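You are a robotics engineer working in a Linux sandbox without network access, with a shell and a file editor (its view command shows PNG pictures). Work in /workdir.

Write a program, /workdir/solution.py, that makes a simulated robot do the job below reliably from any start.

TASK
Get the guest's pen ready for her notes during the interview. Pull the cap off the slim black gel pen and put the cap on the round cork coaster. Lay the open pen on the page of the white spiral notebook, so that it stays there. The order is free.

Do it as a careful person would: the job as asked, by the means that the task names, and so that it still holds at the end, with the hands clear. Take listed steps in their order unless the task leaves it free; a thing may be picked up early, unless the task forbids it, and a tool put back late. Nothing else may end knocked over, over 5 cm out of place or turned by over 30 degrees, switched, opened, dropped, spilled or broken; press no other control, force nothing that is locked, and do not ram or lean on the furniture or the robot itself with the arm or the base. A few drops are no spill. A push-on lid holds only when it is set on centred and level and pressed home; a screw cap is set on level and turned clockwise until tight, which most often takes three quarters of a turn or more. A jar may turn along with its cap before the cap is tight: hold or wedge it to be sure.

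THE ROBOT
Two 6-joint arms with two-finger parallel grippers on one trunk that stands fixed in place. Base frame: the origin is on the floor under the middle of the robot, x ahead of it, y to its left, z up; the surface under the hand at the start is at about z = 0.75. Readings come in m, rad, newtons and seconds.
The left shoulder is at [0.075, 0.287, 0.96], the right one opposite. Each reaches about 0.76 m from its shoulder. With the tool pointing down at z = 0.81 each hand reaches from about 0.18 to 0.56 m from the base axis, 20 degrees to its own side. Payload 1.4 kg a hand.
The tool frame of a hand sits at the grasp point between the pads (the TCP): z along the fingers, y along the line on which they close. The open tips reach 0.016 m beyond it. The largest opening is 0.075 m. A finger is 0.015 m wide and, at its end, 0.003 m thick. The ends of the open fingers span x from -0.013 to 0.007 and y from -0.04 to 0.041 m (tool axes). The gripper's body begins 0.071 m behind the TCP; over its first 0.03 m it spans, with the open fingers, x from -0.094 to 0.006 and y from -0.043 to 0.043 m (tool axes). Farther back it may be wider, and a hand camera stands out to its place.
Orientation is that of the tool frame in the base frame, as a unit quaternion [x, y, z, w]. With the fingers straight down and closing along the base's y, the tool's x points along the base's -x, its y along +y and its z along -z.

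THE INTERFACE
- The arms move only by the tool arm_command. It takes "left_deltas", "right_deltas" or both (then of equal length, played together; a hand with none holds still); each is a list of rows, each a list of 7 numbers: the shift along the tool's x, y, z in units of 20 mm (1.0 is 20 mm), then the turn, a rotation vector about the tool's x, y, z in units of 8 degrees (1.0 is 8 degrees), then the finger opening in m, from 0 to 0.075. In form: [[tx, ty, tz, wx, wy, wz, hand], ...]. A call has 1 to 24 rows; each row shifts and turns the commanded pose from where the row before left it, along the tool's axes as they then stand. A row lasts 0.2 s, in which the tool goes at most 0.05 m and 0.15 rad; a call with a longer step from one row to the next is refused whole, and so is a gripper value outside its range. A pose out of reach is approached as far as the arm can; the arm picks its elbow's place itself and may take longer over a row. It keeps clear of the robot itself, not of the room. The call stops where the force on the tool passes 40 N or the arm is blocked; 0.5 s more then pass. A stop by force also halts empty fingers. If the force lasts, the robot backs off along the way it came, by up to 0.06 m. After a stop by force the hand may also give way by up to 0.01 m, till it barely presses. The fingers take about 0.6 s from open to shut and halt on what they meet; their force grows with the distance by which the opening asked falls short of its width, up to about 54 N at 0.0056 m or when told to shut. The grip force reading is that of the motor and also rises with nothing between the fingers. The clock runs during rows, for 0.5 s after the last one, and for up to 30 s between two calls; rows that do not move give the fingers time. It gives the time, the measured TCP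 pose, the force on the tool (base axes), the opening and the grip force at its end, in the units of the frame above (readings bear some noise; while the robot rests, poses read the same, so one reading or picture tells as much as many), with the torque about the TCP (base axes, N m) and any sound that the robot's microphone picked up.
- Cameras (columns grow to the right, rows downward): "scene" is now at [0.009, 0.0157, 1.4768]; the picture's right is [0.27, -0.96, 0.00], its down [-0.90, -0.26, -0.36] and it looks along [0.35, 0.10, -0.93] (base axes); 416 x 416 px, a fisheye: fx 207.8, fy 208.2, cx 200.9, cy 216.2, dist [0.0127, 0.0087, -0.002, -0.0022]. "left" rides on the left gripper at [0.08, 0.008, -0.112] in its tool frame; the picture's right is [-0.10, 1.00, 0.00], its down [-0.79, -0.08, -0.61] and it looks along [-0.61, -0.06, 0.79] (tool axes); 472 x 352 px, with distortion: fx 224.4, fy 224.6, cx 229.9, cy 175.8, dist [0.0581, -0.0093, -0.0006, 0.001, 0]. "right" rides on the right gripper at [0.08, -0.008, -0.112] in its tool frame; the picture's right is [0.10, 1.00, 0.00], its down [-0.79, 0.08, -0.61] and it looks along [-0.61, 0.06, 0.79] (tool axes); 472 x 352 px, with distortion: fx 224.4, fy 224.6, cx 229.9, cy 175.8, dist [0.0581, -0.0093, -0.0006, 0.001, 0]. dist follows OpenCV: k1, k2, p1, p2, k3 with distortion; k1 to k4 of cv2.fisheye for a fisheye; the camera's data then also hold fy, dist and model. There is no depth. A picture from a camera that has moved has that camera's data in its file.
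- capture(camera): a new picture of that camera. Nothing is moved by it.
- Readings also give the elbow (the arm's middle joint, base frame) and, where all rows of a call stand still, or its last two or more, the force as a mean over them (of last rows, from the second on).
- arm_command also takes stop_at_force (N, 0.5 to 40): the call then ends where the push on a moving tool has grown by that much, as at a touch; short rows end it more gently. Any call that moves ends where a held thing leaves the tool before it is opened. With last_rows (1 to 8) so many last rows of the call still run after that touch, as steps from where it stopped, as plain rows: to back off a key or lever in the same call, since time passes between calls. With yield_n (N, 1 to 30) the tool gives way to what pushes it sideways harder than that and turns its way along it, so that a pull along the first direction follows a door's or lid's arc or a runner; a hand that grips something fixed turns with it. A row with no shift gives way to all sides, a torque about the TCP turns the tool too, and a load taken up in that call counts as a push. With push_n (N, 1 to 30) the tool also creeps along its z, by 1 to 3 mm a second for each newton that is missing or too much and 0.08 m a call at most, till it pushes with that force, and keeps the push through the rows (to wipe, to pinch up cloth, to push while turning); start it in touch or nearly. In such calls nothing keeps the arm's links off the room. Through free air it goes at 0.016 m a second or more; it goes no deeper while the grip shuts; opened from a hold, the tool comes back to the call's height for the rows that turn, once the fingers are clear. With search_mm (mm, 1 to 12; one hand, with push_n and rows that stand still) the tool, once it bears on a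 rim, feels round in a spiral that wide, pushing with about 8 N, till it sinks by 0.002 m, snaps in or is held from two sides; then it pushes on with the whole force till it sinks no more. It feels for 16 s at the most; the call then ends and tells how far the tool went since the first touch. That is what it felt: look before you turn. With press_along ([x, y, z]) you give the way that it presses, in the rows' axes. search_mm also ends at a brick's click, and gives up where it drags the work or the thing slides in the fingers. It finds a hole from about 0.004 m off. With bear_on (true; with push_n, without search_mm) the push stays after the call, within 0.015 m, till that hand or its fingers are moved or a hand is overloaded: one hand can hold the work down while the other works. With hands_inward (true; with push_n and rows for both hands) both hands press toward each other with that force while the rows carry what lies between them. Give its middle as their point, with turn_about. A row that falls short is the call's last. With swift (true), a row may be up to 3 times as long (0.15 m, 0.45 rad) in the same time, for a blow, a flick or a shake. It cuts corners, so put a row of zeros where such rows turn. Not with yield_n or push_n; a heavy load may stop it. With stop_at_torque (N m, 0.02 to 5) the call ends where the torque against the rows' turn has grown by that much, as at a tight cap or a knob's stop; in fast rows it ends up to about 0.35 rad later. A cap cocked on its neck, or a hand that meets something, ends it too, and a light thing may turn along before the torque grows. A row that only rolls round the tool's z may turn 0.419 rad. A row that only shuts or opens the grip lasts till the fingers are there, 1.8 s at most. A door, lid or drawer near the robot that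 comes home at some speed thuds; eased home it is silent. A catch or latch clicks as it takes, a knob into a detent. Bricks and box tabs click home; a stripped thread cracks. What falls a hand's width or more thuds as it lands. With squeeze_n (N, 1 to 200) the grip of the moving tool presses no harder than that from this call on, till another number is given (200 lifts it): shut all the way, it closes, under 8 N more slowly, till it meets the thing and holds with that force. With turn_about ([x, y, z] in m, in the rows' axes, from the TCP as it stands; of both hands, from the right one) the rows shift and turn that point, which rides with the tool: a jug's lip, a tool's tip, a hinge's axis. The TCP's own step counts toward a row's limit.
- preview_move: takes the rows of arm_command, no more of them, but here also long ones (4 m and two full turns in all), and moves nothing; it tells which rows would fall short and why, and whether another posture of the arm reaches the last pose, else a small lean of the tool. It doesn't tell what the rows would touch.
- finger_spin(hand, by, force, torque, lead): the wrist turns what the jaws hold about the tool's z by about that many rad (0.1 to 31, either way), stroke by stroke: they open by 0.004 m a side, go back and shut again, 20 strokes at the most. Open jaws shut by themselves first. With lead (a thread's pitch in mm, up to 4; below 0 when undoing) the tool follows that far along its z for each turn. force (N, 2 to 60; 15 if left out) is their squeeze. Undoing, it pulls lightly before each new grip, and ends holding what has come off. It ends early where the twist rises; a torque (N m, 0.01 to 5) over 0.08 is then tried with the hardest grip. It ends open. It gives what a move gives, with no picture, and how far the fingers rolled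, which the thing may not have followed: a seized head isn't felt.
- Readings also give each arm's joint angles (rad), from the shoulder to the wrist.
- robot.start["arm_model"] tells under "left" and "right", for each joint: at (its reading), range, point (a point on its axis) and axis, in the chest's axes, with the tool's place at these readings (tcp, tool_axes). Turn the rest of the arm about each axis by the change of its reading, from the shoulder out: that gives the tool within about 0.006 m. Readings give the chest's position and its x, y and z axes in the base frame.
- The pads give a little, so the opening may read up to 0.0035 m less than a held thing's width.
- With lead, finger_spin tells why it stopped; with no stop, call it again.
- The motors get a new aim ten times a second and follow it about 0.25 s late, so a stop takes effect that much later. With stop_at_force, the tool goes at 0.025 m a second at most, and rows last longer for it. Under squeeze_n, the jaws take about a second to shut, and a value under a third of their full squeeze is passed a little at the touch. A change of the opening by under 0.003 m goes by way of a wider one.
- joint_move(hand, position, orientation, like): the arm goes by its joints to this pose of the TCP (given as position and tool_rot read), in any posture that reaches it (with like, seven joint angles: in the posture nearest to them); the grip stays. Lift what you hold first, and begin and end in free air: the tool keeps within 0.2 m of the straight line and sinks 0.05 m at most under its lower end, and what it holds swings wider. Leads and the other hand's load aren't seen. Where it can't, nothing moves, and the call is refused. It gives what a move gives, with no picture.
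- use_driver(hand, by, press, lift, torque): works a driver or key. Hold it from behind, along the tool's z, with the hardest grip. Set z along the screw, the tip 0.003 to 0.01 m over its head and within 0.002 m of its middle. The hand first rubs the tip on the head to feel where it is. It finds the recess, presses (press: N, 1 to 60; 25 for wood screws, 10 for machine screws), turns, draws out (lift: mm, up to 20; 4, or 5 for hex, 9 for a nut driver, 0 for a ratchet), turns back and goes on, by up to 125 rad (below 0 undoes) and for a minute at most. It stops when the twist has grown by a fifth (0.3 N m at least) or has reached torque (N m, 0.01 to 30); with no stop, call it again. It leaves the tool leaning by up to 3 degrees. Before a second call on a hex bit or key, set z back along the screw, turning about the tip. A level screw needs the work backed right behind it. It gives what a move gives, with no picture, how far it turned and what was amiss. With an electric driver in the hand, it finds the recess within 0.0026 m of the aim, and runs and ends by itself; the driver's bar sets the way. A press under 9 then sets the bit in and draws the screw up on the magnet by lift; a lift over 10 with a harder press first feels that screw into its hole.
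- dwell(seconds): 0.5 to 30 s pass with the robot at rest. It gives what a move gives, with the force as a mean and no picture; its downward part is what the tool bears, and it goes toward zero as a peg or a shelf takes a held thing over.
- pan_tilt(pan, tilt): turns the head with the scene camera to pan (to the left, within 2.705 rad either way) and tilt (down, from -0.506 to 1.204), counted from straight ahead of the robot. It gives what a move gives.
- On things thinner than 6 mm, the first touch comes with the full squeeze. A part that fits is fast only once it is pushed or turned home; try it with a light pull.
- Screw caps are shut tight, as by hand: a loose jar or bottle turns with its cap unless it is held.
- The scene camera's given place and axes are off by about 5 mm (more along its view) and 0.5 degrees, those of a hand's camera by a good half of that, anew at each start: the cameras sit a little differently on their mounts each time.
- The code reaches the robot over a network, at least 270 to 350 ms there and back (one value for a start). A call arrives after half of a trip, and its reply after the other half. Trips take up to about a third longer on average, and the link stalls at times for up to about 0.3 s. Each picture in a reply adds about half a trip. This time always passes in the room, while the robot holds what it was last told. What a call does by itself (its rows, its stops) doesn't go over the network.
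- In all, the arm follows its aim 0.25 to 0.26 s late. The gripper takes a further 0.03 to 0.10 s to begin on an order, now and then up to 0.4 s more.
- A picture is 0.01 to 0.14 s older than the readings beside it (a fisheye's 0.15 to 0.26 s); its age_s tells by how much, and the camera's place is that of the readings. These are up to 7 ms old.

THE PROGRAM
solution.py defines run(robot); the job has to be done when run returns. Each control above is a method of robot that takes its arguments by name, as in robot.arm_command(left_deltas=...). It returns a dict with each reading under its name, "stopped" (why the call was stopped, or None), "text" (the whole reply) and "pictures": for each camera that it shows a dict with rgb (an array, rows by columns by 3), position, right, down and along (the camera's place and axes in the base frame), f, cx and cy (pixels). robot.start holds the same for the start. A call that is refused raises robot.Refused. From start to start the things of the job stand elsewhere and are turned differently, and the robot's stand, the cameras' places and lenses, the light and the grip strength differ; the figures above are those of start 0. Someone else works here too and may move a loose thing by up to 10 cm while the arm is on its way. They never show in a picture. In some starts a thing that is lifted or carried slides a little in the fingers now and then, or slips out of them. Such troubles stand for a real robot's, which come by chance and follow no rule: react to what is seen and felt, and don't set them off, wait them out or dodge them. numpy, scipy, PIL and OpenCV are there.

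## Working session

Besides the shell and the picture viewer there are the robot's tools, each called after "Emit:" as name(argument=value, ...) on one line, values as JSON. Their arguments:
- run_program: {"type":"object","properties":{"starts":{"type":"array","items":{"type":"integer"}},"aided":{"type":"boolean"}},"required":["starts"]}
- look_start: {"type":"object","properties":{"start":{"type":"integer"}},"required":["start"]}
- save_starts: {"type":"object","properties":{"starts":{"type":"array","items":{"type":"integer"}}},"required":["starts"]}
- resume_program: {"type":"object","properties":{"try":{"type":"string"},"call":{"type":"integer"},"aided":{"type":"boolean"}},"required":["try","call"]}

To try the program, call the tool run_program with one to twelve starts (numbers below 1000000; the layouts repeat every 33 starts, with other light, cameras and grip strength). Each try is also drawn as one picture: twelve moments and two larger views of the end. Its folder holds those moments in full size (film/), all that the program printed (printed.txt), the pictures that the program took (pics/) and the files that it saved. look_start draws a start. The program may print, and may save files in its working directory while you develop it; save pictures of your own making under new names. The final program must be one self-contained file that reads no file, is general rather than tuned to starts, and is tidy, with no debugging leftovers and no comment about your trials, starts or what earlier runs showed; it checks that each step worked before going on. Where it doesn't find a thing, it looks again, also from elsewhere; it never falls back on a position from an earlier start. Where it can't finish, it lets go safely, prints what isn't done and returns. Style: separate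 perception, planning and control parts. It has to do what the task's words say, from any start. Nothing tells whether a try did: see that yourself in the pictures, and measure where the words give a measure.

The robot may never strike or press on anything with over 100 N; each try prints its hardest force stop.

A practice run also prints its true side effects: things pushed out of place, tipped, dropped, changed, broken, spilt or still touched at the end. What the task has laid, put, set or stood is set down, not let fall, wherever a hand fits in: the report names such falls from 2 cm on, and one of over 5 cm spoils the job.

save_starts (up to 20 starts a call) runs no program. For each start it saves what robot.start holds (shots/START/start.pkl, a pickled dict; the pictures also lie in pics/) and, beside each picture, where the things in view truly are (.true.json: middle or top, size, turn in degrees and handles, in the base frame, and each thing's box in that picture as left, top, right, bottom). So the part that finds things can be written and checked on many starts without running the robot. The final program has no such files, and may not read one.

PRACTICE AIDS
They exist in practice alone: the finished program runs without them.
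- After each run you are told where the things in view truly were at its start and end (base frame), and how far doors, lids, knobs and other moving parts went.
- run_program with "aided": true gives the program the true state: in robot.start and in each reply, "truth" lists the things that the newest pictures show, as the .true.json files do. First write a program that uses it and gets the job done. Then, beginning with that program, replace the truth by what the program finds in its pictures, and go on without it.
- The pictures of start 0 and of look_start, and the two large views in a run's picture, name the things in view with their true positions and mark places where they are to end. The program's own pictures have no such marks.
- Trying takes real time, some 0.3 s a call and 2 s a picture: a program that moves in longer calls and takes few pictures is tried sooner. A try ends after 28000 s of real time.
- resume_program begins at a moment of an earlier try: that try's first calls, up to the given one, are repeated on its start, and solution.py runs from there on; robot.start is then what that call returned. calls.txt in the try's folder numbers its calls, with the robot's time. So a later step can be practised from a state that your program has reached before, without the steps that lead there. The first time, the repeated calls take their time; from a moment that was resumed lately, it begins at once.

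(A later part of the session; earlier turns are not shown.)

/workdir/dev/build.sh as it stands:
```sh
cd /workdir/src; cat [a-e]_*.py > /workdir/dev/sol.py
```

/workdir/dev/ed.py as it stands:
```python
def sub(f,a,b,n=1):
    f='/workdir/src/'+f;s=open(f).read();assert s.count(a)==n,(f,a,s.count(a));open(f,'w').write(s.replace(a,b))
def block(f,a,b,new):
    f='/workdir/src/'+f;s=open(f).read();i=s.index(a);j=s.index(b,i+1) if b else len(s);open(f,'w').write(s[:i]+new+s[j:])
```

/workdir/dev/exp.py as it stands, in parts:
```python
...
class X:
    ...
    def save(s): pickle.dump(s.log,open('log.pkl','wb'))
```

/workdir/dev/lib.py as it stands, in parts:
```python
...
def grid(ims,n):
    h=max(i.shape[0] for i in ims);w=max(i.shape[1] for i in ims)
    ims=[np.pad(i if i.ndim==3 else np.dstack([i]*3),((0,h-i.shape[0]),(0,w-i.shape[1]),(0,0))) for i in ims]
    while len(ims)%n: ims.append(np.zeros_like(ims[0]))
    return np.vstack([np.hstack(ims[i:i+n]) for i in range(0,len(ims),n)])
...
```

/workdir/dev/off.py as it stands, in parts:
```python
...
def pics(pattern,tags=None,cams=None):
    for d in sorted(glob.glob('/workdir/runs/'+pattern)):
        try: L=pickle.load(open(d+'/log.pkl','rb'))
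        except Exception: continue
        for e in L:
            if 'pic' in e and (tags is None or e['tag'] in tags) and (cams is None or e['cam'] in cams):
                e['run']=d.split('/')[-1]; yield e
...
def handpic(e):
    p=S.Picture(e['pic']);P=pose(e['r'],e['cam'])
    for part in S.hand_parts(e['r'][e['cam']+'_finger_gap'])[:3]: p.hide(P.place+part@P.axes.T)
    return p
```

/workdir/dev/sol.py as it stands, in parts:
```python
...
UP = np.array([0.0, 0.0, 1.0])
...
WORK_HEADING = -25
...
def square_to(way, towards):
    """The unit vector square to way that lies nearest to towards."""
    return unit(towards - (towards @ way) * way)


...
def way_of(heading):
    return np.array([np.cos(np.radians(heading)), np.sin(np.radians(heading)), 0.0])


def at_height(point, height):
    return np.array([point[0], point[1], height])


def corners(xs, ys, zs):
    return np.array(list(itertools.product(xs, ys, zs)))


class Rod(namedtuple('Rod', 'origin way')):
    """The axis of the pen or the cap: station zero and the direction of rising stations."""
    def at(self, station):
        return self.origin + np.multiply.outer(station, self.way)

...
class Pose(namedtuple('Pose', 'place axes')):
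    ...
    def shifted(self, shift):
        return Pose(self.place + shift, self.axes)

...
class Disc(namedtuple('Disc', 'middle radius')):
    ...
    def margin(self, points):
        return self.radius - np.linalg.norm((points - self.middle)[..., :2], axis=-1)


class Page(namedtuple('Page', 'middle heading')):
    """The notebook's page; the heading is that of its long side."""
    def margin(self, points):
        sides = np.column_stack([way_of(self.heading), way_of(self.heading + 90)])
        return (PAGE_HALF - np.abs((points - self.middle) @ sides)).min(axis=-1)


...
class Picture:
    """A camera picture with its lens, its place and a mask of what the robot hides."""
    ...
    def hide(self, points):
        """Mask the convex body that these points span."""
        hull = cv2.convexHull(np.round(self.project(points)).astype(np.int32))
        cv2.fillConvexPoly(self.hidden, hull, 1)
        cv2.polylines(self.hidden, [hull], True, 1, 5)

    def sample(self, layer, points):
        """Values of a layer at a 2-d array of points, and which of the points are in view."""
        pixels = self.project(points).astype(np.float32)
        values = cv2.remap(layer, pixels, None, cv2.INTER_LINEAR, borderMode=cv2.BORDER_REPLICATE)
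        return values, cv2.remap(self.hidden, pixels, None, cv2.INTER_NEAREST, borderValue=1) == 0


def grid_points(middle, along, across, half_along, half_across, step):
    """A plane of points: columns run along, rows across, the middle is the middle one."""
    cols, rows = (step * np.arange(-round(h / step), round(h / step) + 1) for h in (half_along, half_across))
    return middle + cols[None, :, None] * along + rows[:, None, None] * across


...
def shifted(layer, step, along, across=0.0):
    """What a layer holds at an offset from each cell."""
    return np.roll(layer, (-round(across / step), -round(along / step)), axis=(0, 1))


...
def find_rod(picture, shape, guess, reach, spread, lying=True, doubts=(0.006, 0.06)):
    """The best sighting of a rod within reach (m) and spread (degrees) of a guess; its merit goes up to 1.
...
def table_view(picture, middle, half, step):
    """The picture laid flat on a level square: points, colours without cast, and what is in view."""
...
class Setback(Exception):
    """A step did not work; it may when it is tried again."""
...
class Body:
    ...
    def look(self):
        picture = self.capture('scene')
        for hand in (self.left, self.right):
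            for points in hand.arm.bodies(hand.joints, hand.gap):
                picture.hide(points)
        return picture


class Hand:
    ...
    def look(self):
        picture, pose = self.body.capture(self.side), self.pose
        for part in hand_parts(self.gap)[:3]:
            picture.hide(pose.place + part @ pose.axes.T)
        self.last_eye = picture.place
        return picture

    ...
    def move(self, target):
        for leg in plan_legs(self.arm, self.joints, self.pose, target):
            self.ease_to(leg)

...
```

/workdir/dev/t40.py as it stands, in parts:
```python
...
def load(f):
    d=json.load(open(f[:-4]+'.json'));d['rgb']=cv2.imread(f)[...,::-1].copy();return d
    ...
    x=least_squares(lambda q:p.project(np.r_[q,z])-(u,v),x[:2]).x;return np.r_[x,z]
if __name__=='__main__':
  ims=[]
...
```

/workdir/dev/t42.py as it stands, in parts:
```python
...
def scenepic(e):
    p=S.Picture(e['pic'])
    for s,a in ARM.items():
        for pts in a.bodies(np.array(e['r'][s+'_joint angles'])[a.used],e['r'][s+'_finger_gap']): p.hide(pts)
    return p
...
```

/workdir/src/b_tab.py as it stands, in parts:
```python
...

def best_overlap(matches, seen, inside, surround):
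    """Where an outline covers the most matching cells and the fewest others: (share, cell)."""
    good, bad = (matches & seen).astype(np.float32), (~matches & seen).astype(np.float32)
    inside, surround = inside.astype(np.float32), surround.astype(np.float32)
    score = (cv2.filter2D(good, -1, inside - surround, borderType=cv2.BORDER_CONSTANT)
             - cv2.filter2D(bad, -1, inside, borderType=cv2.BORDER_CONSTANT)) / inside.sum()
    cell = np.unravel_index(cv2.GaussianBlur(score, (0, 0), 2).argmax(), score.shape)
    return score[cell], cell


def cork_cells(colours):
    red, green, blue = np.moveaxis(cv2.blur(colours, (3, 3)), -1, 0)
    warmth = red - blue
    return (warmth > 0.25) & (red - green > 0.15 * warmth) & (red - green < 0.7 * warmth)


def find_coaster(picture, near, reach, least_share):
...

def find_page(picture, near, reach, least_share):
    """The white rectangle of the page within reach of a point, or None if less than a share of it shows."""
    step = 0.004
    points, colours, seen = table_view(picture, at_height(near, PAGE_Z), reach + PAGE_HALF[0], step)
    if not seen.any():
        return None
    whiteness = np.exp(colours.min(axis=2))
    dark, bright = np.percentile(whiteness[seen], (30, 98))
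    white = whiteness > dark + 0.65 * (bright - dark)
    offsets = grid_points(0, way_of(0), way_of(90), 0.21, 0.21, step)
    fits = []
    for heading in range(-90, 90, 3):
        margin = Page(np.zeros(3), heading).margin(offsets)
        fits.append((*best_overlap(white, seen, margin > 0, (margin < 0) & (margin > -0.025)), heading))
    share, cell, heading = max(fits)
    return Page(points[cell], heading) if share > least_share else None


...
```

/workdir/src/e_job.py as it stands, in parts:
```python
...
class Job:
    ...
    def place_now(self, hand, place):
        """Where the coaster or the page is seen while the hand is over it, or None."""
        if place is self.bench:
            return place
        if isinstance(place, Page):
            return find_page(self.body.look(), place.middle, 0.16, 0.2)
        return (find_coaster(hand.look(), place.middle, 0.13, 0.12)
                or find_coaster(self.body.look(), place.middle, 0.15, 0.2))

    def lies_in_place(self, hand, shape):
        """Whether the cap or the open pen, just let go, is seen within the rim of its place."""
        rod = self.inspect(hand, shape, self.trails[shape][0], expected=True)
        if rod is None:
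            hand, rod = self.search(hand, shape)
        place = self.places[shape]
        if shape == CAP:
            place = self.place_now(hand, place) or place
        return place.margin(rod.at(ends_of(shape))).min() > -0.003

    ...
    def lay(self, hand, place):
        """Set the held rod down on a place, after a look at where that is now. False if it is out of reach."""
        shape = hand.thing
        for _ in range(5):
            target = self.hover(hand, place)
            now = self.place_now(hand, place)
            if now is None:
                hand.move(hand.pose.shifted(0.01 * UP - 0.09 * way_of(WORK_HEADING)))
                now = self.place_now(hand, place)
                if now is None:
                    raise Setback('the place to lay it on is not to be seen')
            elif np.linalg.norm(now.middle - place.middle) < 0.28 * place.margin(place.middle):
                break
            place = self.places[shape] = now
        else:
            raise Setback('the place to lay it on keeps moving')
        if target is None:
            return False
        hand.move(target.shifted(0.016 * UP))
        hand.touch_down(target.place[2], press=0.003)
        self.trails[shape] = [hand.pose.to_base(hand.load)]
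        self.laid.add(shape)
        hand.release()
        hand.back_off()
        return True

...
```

View /workdir/m.png

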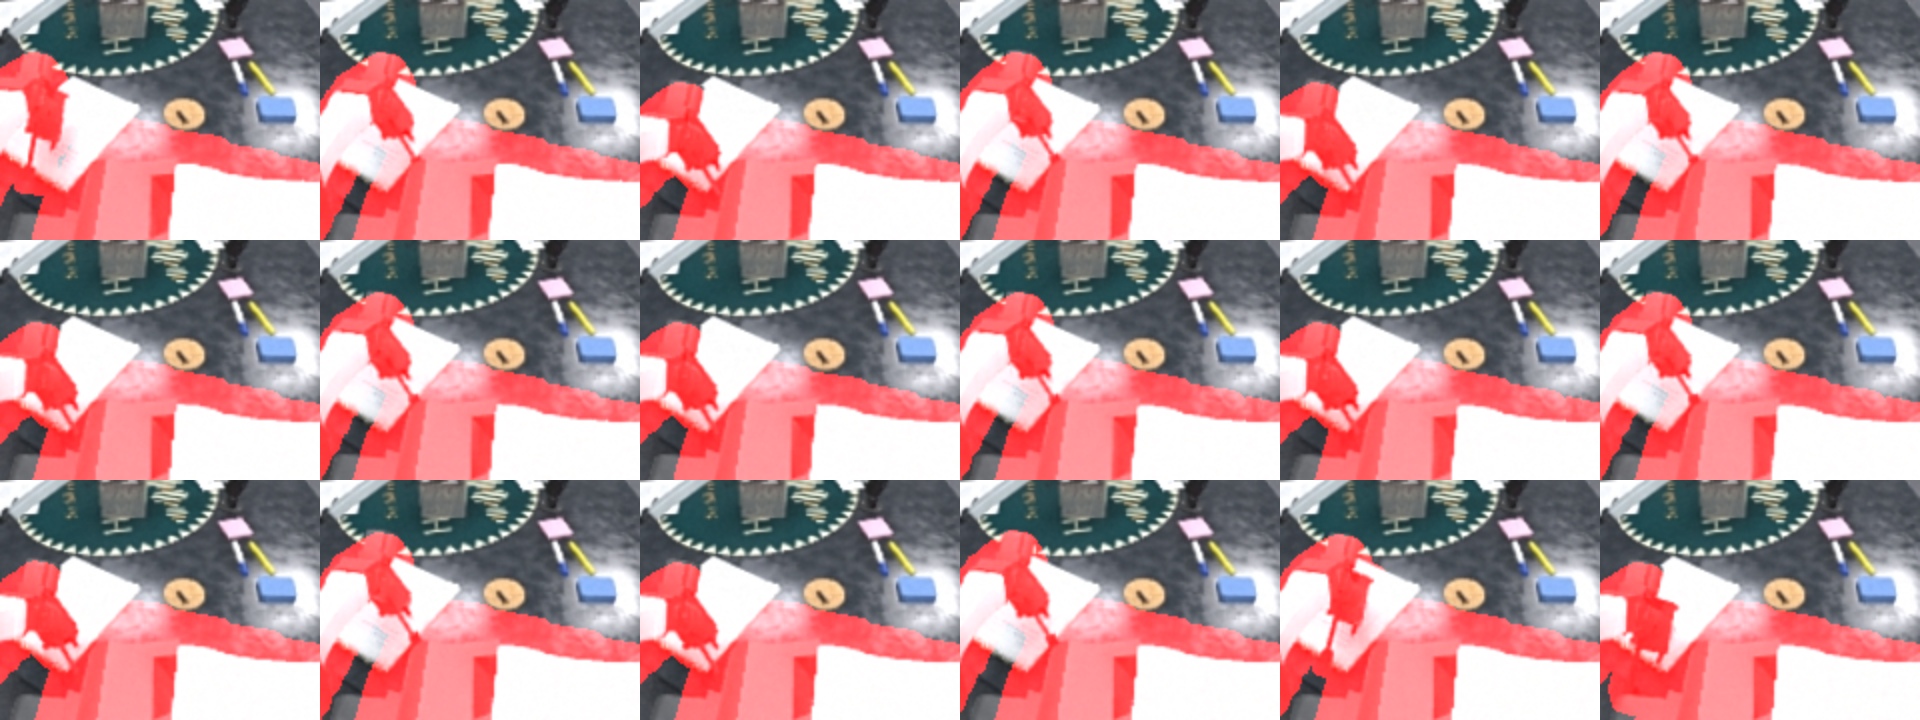

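```bash
cd /workdir/dev; cat > p41.py <<'E'
from ed import *
block('b_tab.py','def best_overlap(','def cork_cells(','''def best_overlap(matches, seen, inside, surround):
    """Where an outline covers the most matching cells and the fewest others: (share, cell).

    If it is so far hidden that several cells do as well, the one nearest to the middle is taken.
    """
    good, bad = (matches & seen).astype(np.float32), (~matches & seen).astype(np.float32)
    inside, surround = inside.astype(np.float32), surround.astype(np.float32)
    score = (cv2.filter2D(good, -1, inside - surround, borderType=cv2.BORDER_CONSTANT)
             - cv2.filter2D(bad, -1, inside, borderType=cv2.BORDER_CONSTANT)) / inside.sum()
    off = np.linspace(-1, 1, len(score))
    score -= 0.03 * np.hypot(off, off[:, None])
    cell = np.unravel_index(cv2.GaussianBlur(score, (0, 0), 2).argmax(), score.shape)
    return score[cell], cell


''')
sub('b_tab.py','def find_page(picture, near, reach, least_share):','def find_page(picture, near, reach, least_share, headings=range(-90, 90, 3)):')
sub('b_tab.py','    for heading in range(-90, 90, 3):','    for heading in headings:')
sub('e_job.py','find_page(self.body.look(), place.middle, 0.16, 0.2)','find_page(self.body.look(), place.middle, 0.16, 0.12, place.heading + np.arange(-30, 31, 3))')
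sub('e_job.py','''    def lies_in_place(''','''    def place_from_behind(self, hand, place):
        """Where the coaster or the page is seen while the hand that hid it draws back for a moment."""
        over = hand.pose
        ahead = square_to(UP, over.place - hand.arm.foot) if isinstance(place, Page) else way_of(WORK_HEADING)
        for back in (0.09, 0.15):
            hand.move(over.shifted(0.01 * UP - back * ahead))
            now = self.place_now(hand, place)
            if now:
                hand.move(over)
                return now
        raise Setback('the place to lay it on is not to be seen')

    def lies_in_place(''')
block('e_job.py','''            now = self.place_now(hand, place)
            if now is None:
                hand.move(hand.pose''','            place = self.places[shape] = now','''            now = self.place_now(hand, place) or self.place_from_behind(hand, place)
            if np.linalg.norm(now.middle - place.middle) < 0.28 * place.margin(place.middle):
                break
''')
E
python p41.py; sh build.sh; cat > t43.py <<'E'
from t42 import *
E=pickle.load(open('pagedata.pkl','rb'));E=[e for e in E if not(e['run']=='018_start29' and e['n']>160)]
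rng=np.random.default_rng(0);A=[]
for e in E:
    p=scenepic(e);k=e['known'];out=[]
    for sh in (0,.05,.1,.1):
        v=S.find_page(p,k['middle']+sh*S.way_of(rng.uniform(0,360)),.16,.12,k['heading']+(rng.uniform(-15,15) if sh else 0)+np.arange(-30,31,3))
        out.append(np.nan if v is None else np.linalg.norm(v.middle-k['middle']))
    A.append(out)
    if not np.max(out)<.02: print(e['run'],e['n'],np.round(out,3))
print(len(A),np.nanmedian(A,axis=0))
E
python t43.py
```

```text
018_start29 117 [0.054 0.06  0.058 0.052]
018_start29 119 [0.068 0.069 0.074 0.069]
018_start29 123 [0.068 0.067 0.064 0.067]
018_start29 127 [0.068 0.063 0.068 0.068]
018_start29 131 [0.068 0.068 0.071 0.069]
018_start29 136 [0.068 0.07  0.067 0.072]
018_start29 140 [0.068 0.064 0.072 0.072]
018_start29 144 [0.068 0.07  0.076 0.075]
018_start29 148 [0.062 0.061 0.067 0.068]
018_start29 150 [nan nan nan nan]
018_start29 155 [0.068 0.068 0.073 0.069]
018_start29 157 [nan nan nan nan]
030_start507 48 [0.027 0.026 0.026 0.028]
030_start507 50 [0.025 0.028 0.029 0.028]
030_start516 93 [nan nan nan nan]
030_start516 97 [nan nan nan nan]
030_start524 86 [0.02  0.022 0.02  0.019]
72 [0.011 0.012 0.013 0.012]
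```

```bash
cd /workdir/dev; cat > t44.py <<'E'
from t42 import *
E=pickle.load(open('pagedata.pkl','rb'));ims=[]
for e in E:
    if (e['run'],e['n']) not in (('018_start29',117),('018_start29',119),('018_start29',121),('030_start507',48),('030_start524',86),('030_start516',91),('030_start516',49),('018_start7',65)): continue
    p=scenepic(e);k=e['known']
    pts,col,seen=S.table_view(p,k['middle'],.3,.004);w=np.exp(col.min(axis=2));d,b=np.percentile(w[seen],(30,98));white=w>d+.65*(b-d)
    v=S.find_page(p,k['middle'],.16,.12,k['heading']+np.arange(-30,31,3))
    im=np.clip(np.exp(col),0,255).astype(np.uint8);im[white&seen]=(255,255,0);im[~seen]//=2;im[~seen,0]+=80
    im[np.abs(S.Page(**k).margin(pts))<.002]=(0,255,0);im[np.abs(v.margin(pts))<.002]=(0,100,255)
    ims.append(cv2.resize(im,None,fx=3,fy=3,interpolation=cv2.INTER_NEAREST))
save(grid(ims,4),'/workdir/m.png')
E
python t44.py
```

```text
(no output)
```

View /workdir/m.png

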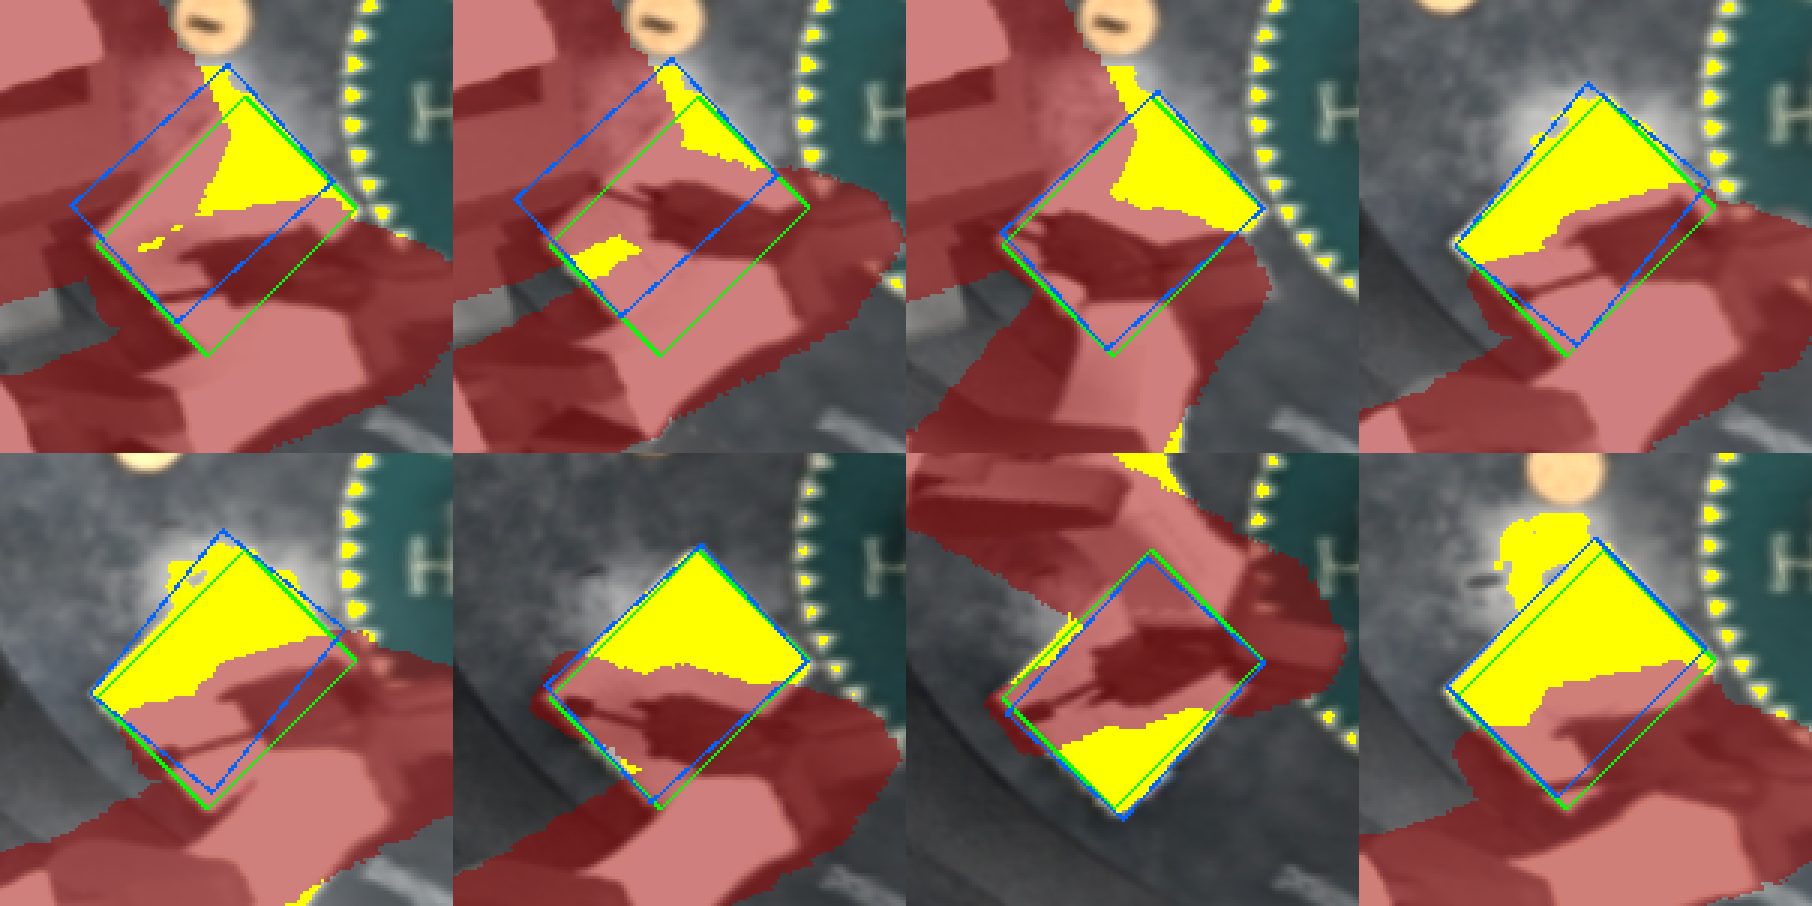

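```bash
cd /workdir/dev; cat > p42.py <<'E'
from ed import *
block('b_tab.py','def best_overlap(','def cork_cells(','''def best_overlap(matches, seen, inside, surround, handicap=0.0):
    """Where an outline covers the most matching cells and the fewest others: (share, cell)."""
    good, bad = (matches & seen).astype(np.float32), (~matches & seen).astype(np.float32)
    inside, surround = inside.astype(np.float32), surround.astype(np.float32)
    score = (cv2.filter2D(good, -1, inside - surround, borderType=cv2.BORDER_CONSTANT)
             - cv2.filter2D(bad, -1, inside, borderType=cv2.BORDER_CONSTANT)) / inside.sum() - handicap
    cell = np.unravel_index(cv2.GaussianBlur(score, (0, 0), 2).argmax(), score.shape)
    return score[cell], cell


''')
sub('b_tab.py','''    fits = []
    for heading in headings:
        margin = Page(np.zeros(3), heading).margin(offsets)
        fits.append((*best_overlap(white, seen, margin > 0, (margin < 0) & (margin > -0.025)), heading))''','''    # Glare beside a partly hidden page must not draw it away from where it is expected.
    handicap = 0.16 * np.linalg.norm((points - near)[..., :2], axis=2) / reach
    fits = []
    for heading in headings:
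        margin = Page(np.zeros(3), heading).margin(offsets)
        fits.append((*best_overlap(white, seen, margin > 0, (margin < 0) & (margin > -0.025), handicap), heading))''')
E
python p42.py; sh build.sh; python t43.py; cat > t45.py <<'E'
from t42 import *
import sol_v8 as O
A=[]
for e in pics('0[123]*',cams=['scene']):
    f=[x for x in e.get('found',[]) if x[0]=='find_page']
    if int(e['run'][:3])<15 or not f or not e['tag'].endswith('survey'): continue
    p=scenepic(e);a=f[0][1];t=np.array(e['T']['spiral notebook']['centre'])
    o,n=O.find_page(p,*a),S.find_page(p,a[0],a[1],.7)
    A.append([np.nan if v is None else np.linalg.norm((v.middle-t)[:2]) for v in (o,n)])
    if not abs(A[-1][0]-A[-1][1])<.005: print(e['run'],e['n'],A[-1])
print(len(A),np.nanmean(A,0),np.nanmax(A,0))
E
python t45.py
```

```text
013_start33 49 [0.009 0.014 0.021 0.007]
018_start29 117 [0.008 0.012 0.053 0.011]
018_start29 119 [  nan 0.058   nan   nan]
018_start29 123 [0.013 0.056   nan   nan]
018_start29 127 [0.014 0.058   nan   nan]
018_start29 129 [0.008 0.021 0.007 0.013]
018_start29 131 [0.013 0.057   nan   nan]
018_start29 136 [0.008 0.053 0.078   nan]
018_start29 140 [0.009   nan 0.075   nan]
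018_start29 144 [0.009 0.059   nan   nan]
018_start29 148 [0.009 0.008   nan 0.059]
018_start29 150 [nan nan nan nan]
018_start29 155 [0.009 0.06    nan   nan]
018_start29 157 [nan nan nan nan]
018_start29 159 [0.008 0.022 0.011 0.009]
022_start29 75 [0.013 0.045 0.013 0.012]
030_start507 48 [0.022 0.022 0.028 0.037]
030_start507 50 [0.025 0.03  0.025 0.037]
030_start516 91 [0.009 0.02    nan   nan]
030_start516 93 [nan nan nan nan]
030_start516 95 [0.009   nan   nan   nan]
030_start516 97 [nan nan nan nan]
030_start524 86 [0.02  0.019 0.017 0.019]
72 [0.009 0.012 0.012 0.012]
63 [0.013 0.013] [0.025 0.025]
```

```bash
cd /workdir/dev; cat > t46.py <<'E'
from t40 import *
D=[]
for e in pics('0[123]*',cams=['left','right']):
    if int(e['run'][:3])<11 or 'pen cap' not in e['T'] or 'gel pen' not in e['T']: continue
    f=e.get('found') or []
    if not ((e['run'].startswith('030') and e['tag']=='') or (f and f[0][0]=='find_rod' and len(f[0][1][0])==1)): continue
    T=e['T'];c=np.array(T['pen cap']['centre']);p=handpic(e)
    if c[2]>.775: continue
    D.append(dict(run=e['run'],n=e['n'],cam=e['cam'],tag=e['tag'].split('/')[-2:][0],pic=e['pic'],hidden=np.packbits(p.hidden),c=c,pen=np.array(T['gel pen']['centre']),yaw=T['pen cap'].get('yaw')))
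mask=[d for d in D if d['run']=='030_start194']
for f in sorted(glob.glob('/workdir/runs/029_start194/pics/*.png')):
    n=int(f.split('/')[-1][:3])
    if n<86 or 'scene' in f: continue
    cam='left' if 'left' in f else 'right'
    D.append(dict(run='029_start194',n=n,cam=cam,tag='',pic=load(f),hidden=[d for d in mask if d['cam']==cam][0]['hidden'],c=np.array([.545,-.063,.756]),pen=np.array([.652,.087,.768]),yaw=-40))
pickle.dump(D,open('capset.pkl','wb'));print(len(D))
E
python t46.py; cat > capev.py <<'E'
from show import *
import multiprocessing as mp,importlib
cv2.setNumThreads(1)
D=pickle.load(open('/workdir/dev/capset.pkl','rb'))
def pic(d,M=S):
    p=M.Picture(d['pic']);p.hidden=np.unpackbits(d['hidden'])[:p.tone.size].reshape(p.tone.shape).copy()
    p.hide(d['pen']+S.corners((-.065,.065),(-.05,.05),(0,))) if (d['pen']-p.place)@p.axes[:,2]>.07 else 0
    return p
def inview(d,p):
    pts=d['c']+np.array([[S.way_of(a)*.03 for a in range(0,360,45)]]);return p.sample(p.tone,pts)[1].mean()>.8
def one(a):
    i,name=a;M=importlib.import_module(name);d=D[i];p=pic(d,M);c=S.at_height(d['c'],max(d['c'][2],.756));dist=np.linalg.norm(c-p.place)
    r,m=M.find_rod(p,M.CAP,M.Rod(c-.123*S.way_of(0),S.way_of(0)),.02+.08*dist,180);v=inview(d,p)
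    p.hide(r.at(.123)+np.array([S.way_of(a)*.04 for a in range(0,360,30)]))
    c0=S.at_height(c,.756)
    f,fm=M.find_rod(p,M.CAP,M.Rod(c0-.123*S.way_of(0),S.way_of(0)),.14,180)
    return dict(m=m,rod=tuple(r),fm=fm,frod=tuple(f),v=v,dist=dist)
def report(R):
    tab=np.array([d['c'][2]<.7585 for d in D]);v=np.array([r['v'] for r in R]);m=np.array([r['m'] for r in R]);fm=np.array([r['fm'] for r in R]);near=np.array([r['dist']<.3 for r in R])
    for n,s in (('table near',tab&v&near),('table far',tab&v&~near),('other',~tab&v)): print(n,s.sum(),np.percentile(m[s],[0,2,5,10,25,50]).round(2),'>.56: %.2f >.47: %.2f'%((m[s]>.56).mean(),(m[s]>.47).mean()))
    for n,s in (('false near',near),('false far',~near)): print(n,s.sum(),np.percentile(fm[s],[50,90,95,98,100]).round(2))
if __name__=='__main__':
    name=sys.argv[1];R=mp.Pool(2).map(one,[(i,name) for i in range(len(D))]);pickle.dump(R,open('capev_%s.pkl'%name,'wb'));report(R)
E
time python capev.py sol_v8; cat > t47.py <<'E'
from capev import *
R=pickle.load(open('capev_%s.pkl'%sys.argv[1],'rb'));ims=[]
fl=len(sys.argv)>2
I=sorted([i for i,r in enumerate(R) if (fl or r['v']) and r['dist']<.3],key=lambda i:-R[i]['fm'] if fl else R[i]['m'])[:36]
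for i in I:
    d,r=D[i],R[i];p=pic(d);rod=S.Rod(*r['frod' if fl else 'rod']);pts=S.grid_points(rod.at(.123),rod.way,np.cross(S.UP,rod.way),.05,.025,.00033)
    rgb=p.sample(p.rgb,pts)[0];L=np.log(cv2.GaussianBlur(rgb,(0,0),3)+8);w=L[...,0]-(L[...,1]+L[...,2])/2
    a=np.clip(rgb*120/np.median(rgb),0,255).astype(np.uint8);b=np.repeat(np.clip(100+(w-np.median(w))*800,0,255).astype(np.uint8)[...,None],3,2)
    cv2.putText(a,'%d %.2f'%(i,r['fm' if fl else 'm']),(2,14),0,.5,(255,255,0));ims.append(np.vstack([a[10:-10],b[30:-30]]) if 0 else np.vstack([a[:-20],b[30:-30]]))
save(grid(ims,6),'/workdir/m.png')
E
python t47.py sol_v8
```

```text
353
table near 217 [0.29 0.31 0.38 0.47 0.6  0.81] >.56: 0.80 >.47: 0.90
table far 28 [0.27 0.28 0.29 0.33 0.46 0.73] >.56: 0.64 >.47: 0.71
other 65 [0.32 0.44 0.53 0.7  0.92 1.01] >.56: 0.94 >.47: 0.97
false near 299 [0.43 0.62 0.68 0.73 0.89]
false far 54 [0.35 0.42 0.46 0.49 0.5 ]
real	2m11.768s
user	3m46.361s
sys	0m33.466s
```

View /workdir/m.png

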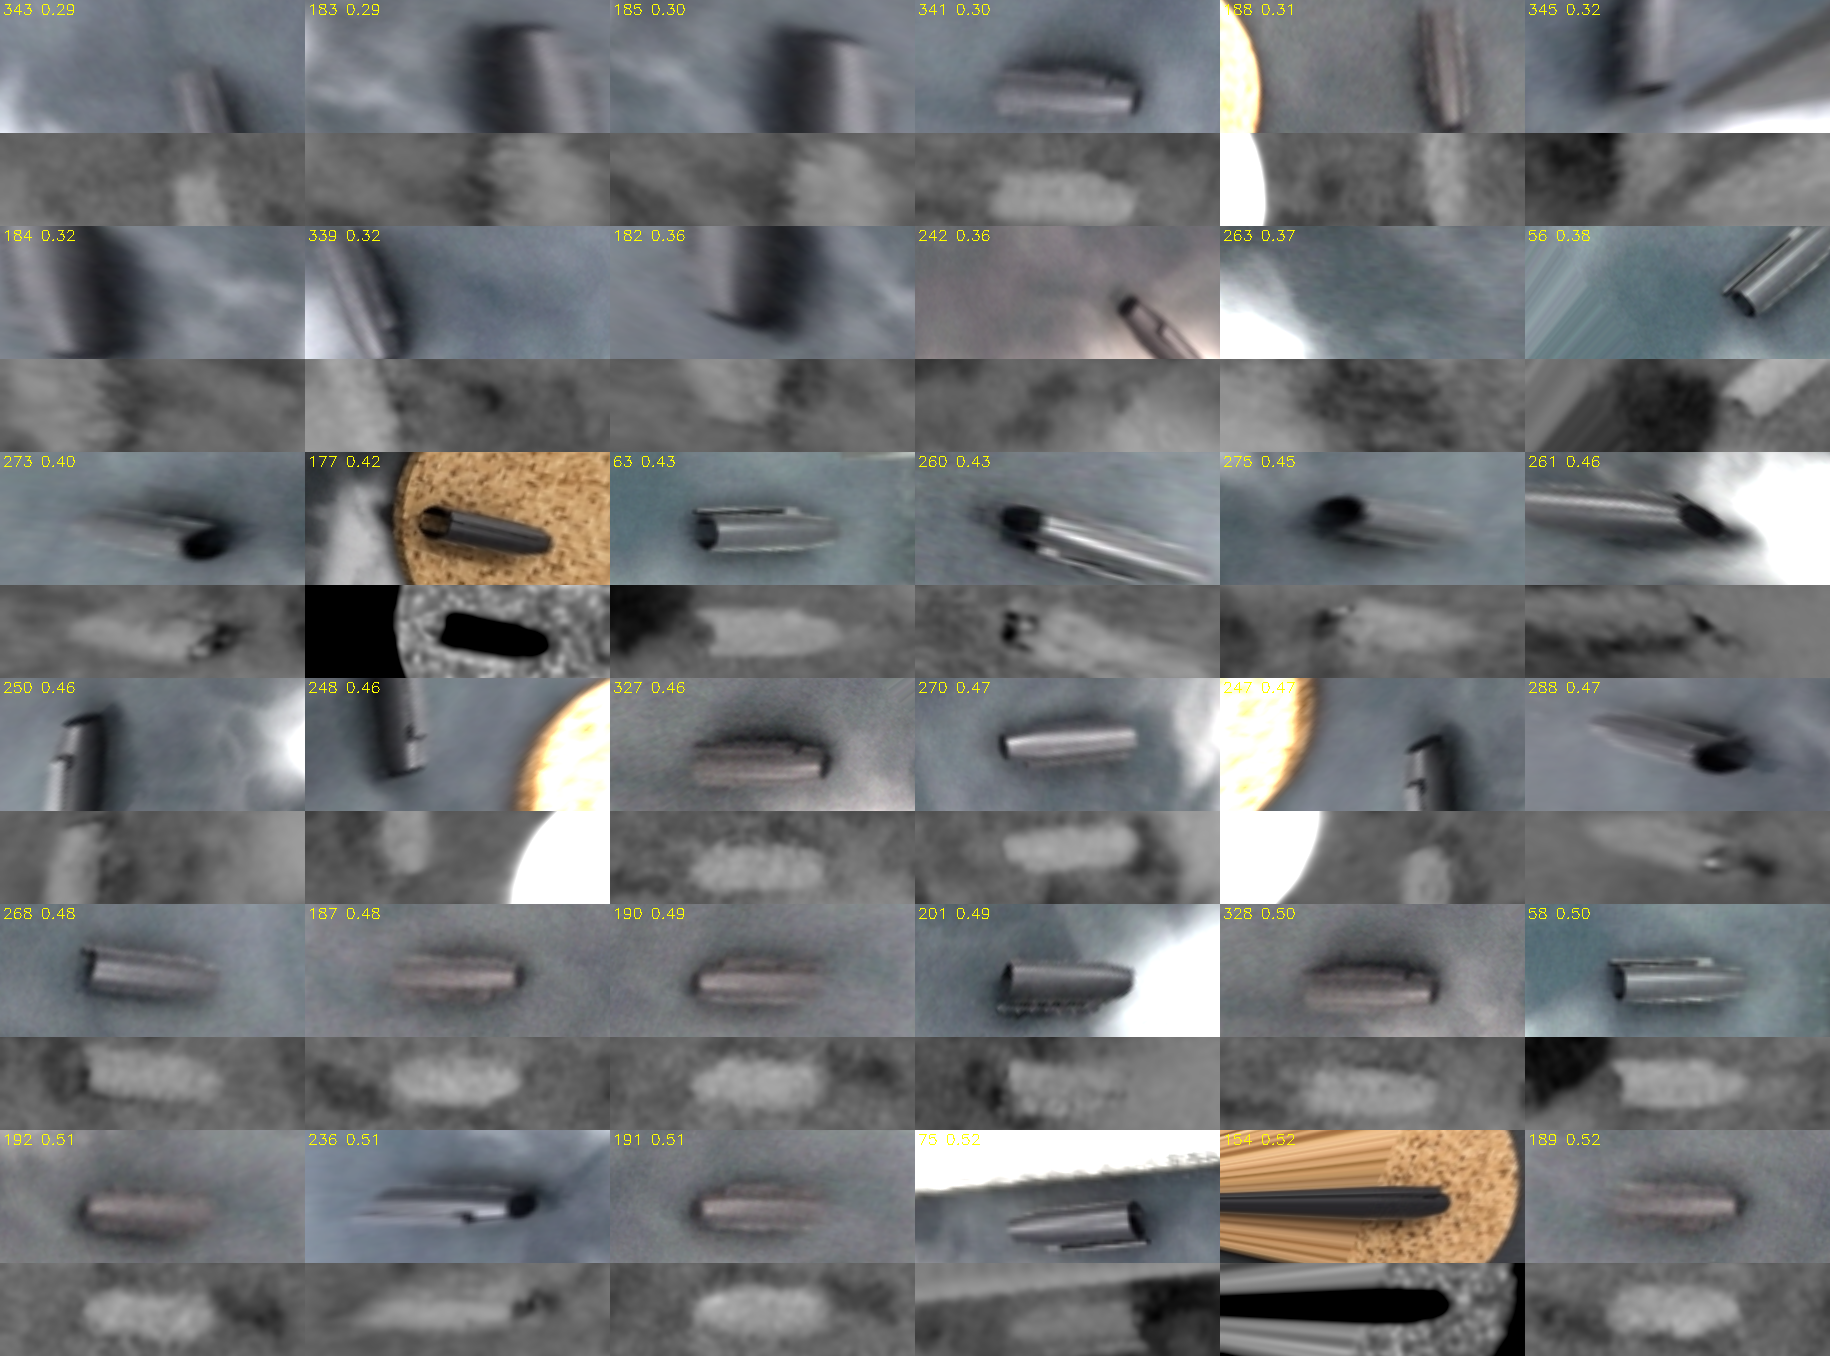

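```bash
cd /workdir/dev; python t47.py sol_v8 f
```

```text
(no output)
```

View /workdir/m.png

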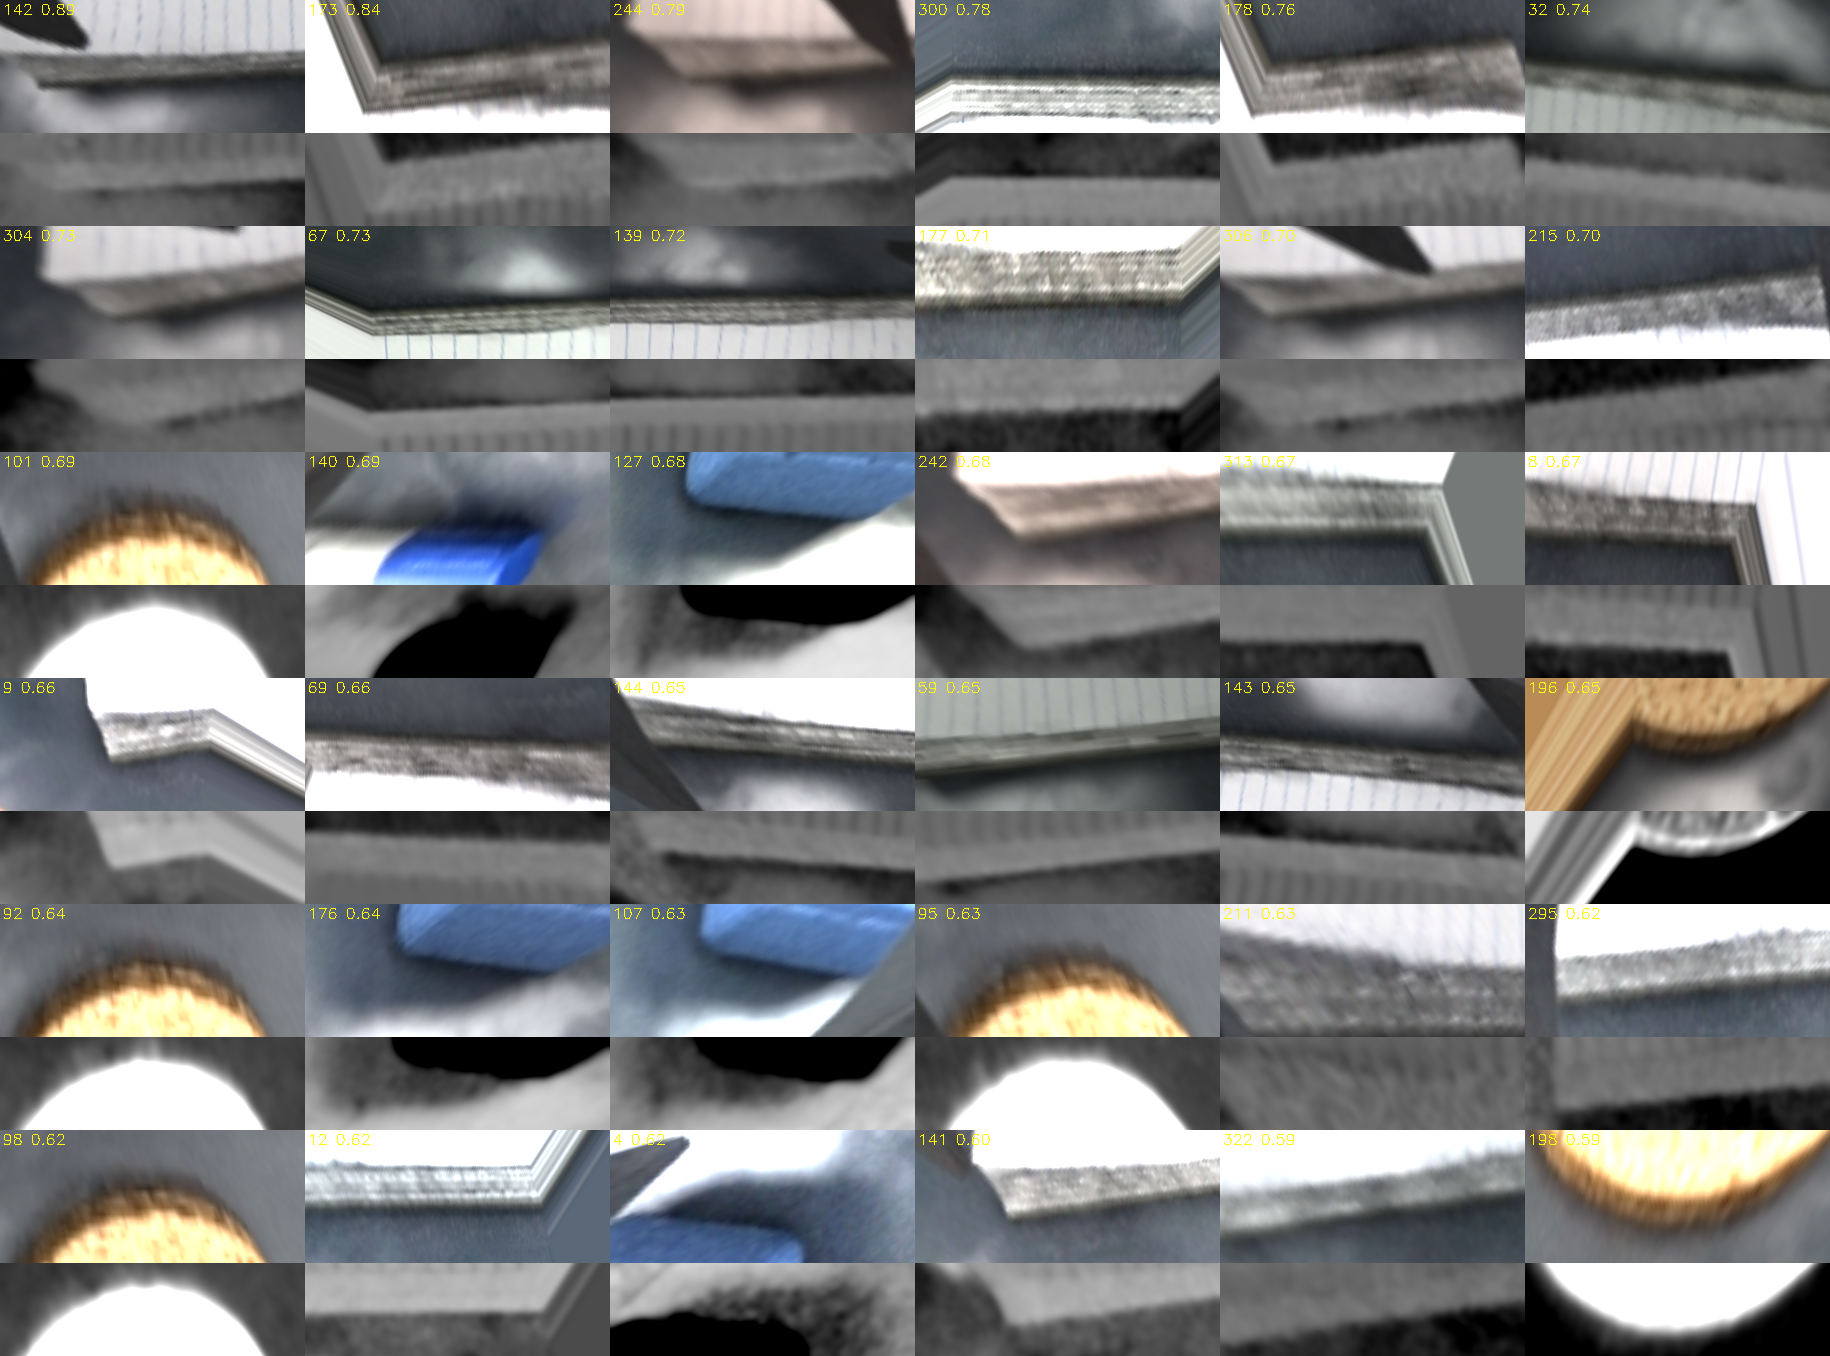

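```bash
cd /workdir/dev; cat > t48.py <<'E'
from capev import *
R=pickle.load(open('capev_sol_v8.pkl','rb'));A=[];B=[]
def W(rgb): L=np.log(rgb+4);return np.stack([L[...,0]-L[...,1],L[...,0]-L[...,2]],-1)
for d,r in zip(D,R):
    if not(r['v'] and r['dist']<.3): continue
    p=pic(d);hid=np.unpackbits(d['hidden'])[:p.tone.size].reshape(p.tone.shape)>0
    w=W(cv2.GaussianBlur(p.rgb,(0,0),1.));ref=np.median(w[hid],axis=0)
    def at(rod,off):
        rod=S.Rod(*rod);n=np.cross(S.UP,rod.way);pts=S.grid_points(rod.at(.123)+off*n,rod.way,n,.015,.003,.001);return p.sample(w,pts)[0].mean((0,1))-ref
    if r['m']>.6: A.append(np.r_[d['c'][2]<.7585,at(r['rod'],0),at(r['rod'],.016),at(r['rod'],-.016)])
    if r['fm']>.5: B.append(at(r['frod'],0))
A=np.array(A);t=A[:,0]>0;q=[1,5,25,50,75,95,99]
print('cap table\n',np.percentile(A[t,1:3],q,axis=0).T,'\ncap other\n',np.percentile(A[~t,1:3],q,axis=0).T,'\nflank\n',np.percentile(np.vstack([A[t,3:5],A[t,5:7]]),q,axis=0).T,'\nfalse\n',np.percentile(B,q,axis=0).T)
print('diff\n',np.percentile(np.vstack([A[t,1:3]-A[t,3:5],A[t,1:3]-A[t,5:7]]),q,axis=0).T)
E
python t48.py
```

```text
cap table
 [[-0.045 -0.035 -0.011  0.001  0.005  0.009  0.013]
 [-0.134 -0.095 -0.062 -0.044 -0.036 -0.021 -0.018]] 
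cap other
 [[ 0.007  0.011  0.03   0.038  0.048  0.109  0.128]
 [-0.032 -0.023  0.003  0.014  0.052  0.19   0.237]] 
flank
 [[-0.087 -0.077 -0.063 -0.044 -0.011  0.003  0.022]
 [-0.165 -0.152 -0.127 -0.094 -0.034  0.007  0.039]] 
false
 [[-0.168 -0.112 -0.028  0.002  0.008  0.24   0.246]
 [-0.405 -0.266 -0.025  0.034  0.051  0.586  0.596]]
diff
 [[-0.053 -0.028  0.008  0.039  0.061  0.074  0.082]
 [-0.117 -0.074 -0.014  0.039  0.076  0.096  0.113]]
```

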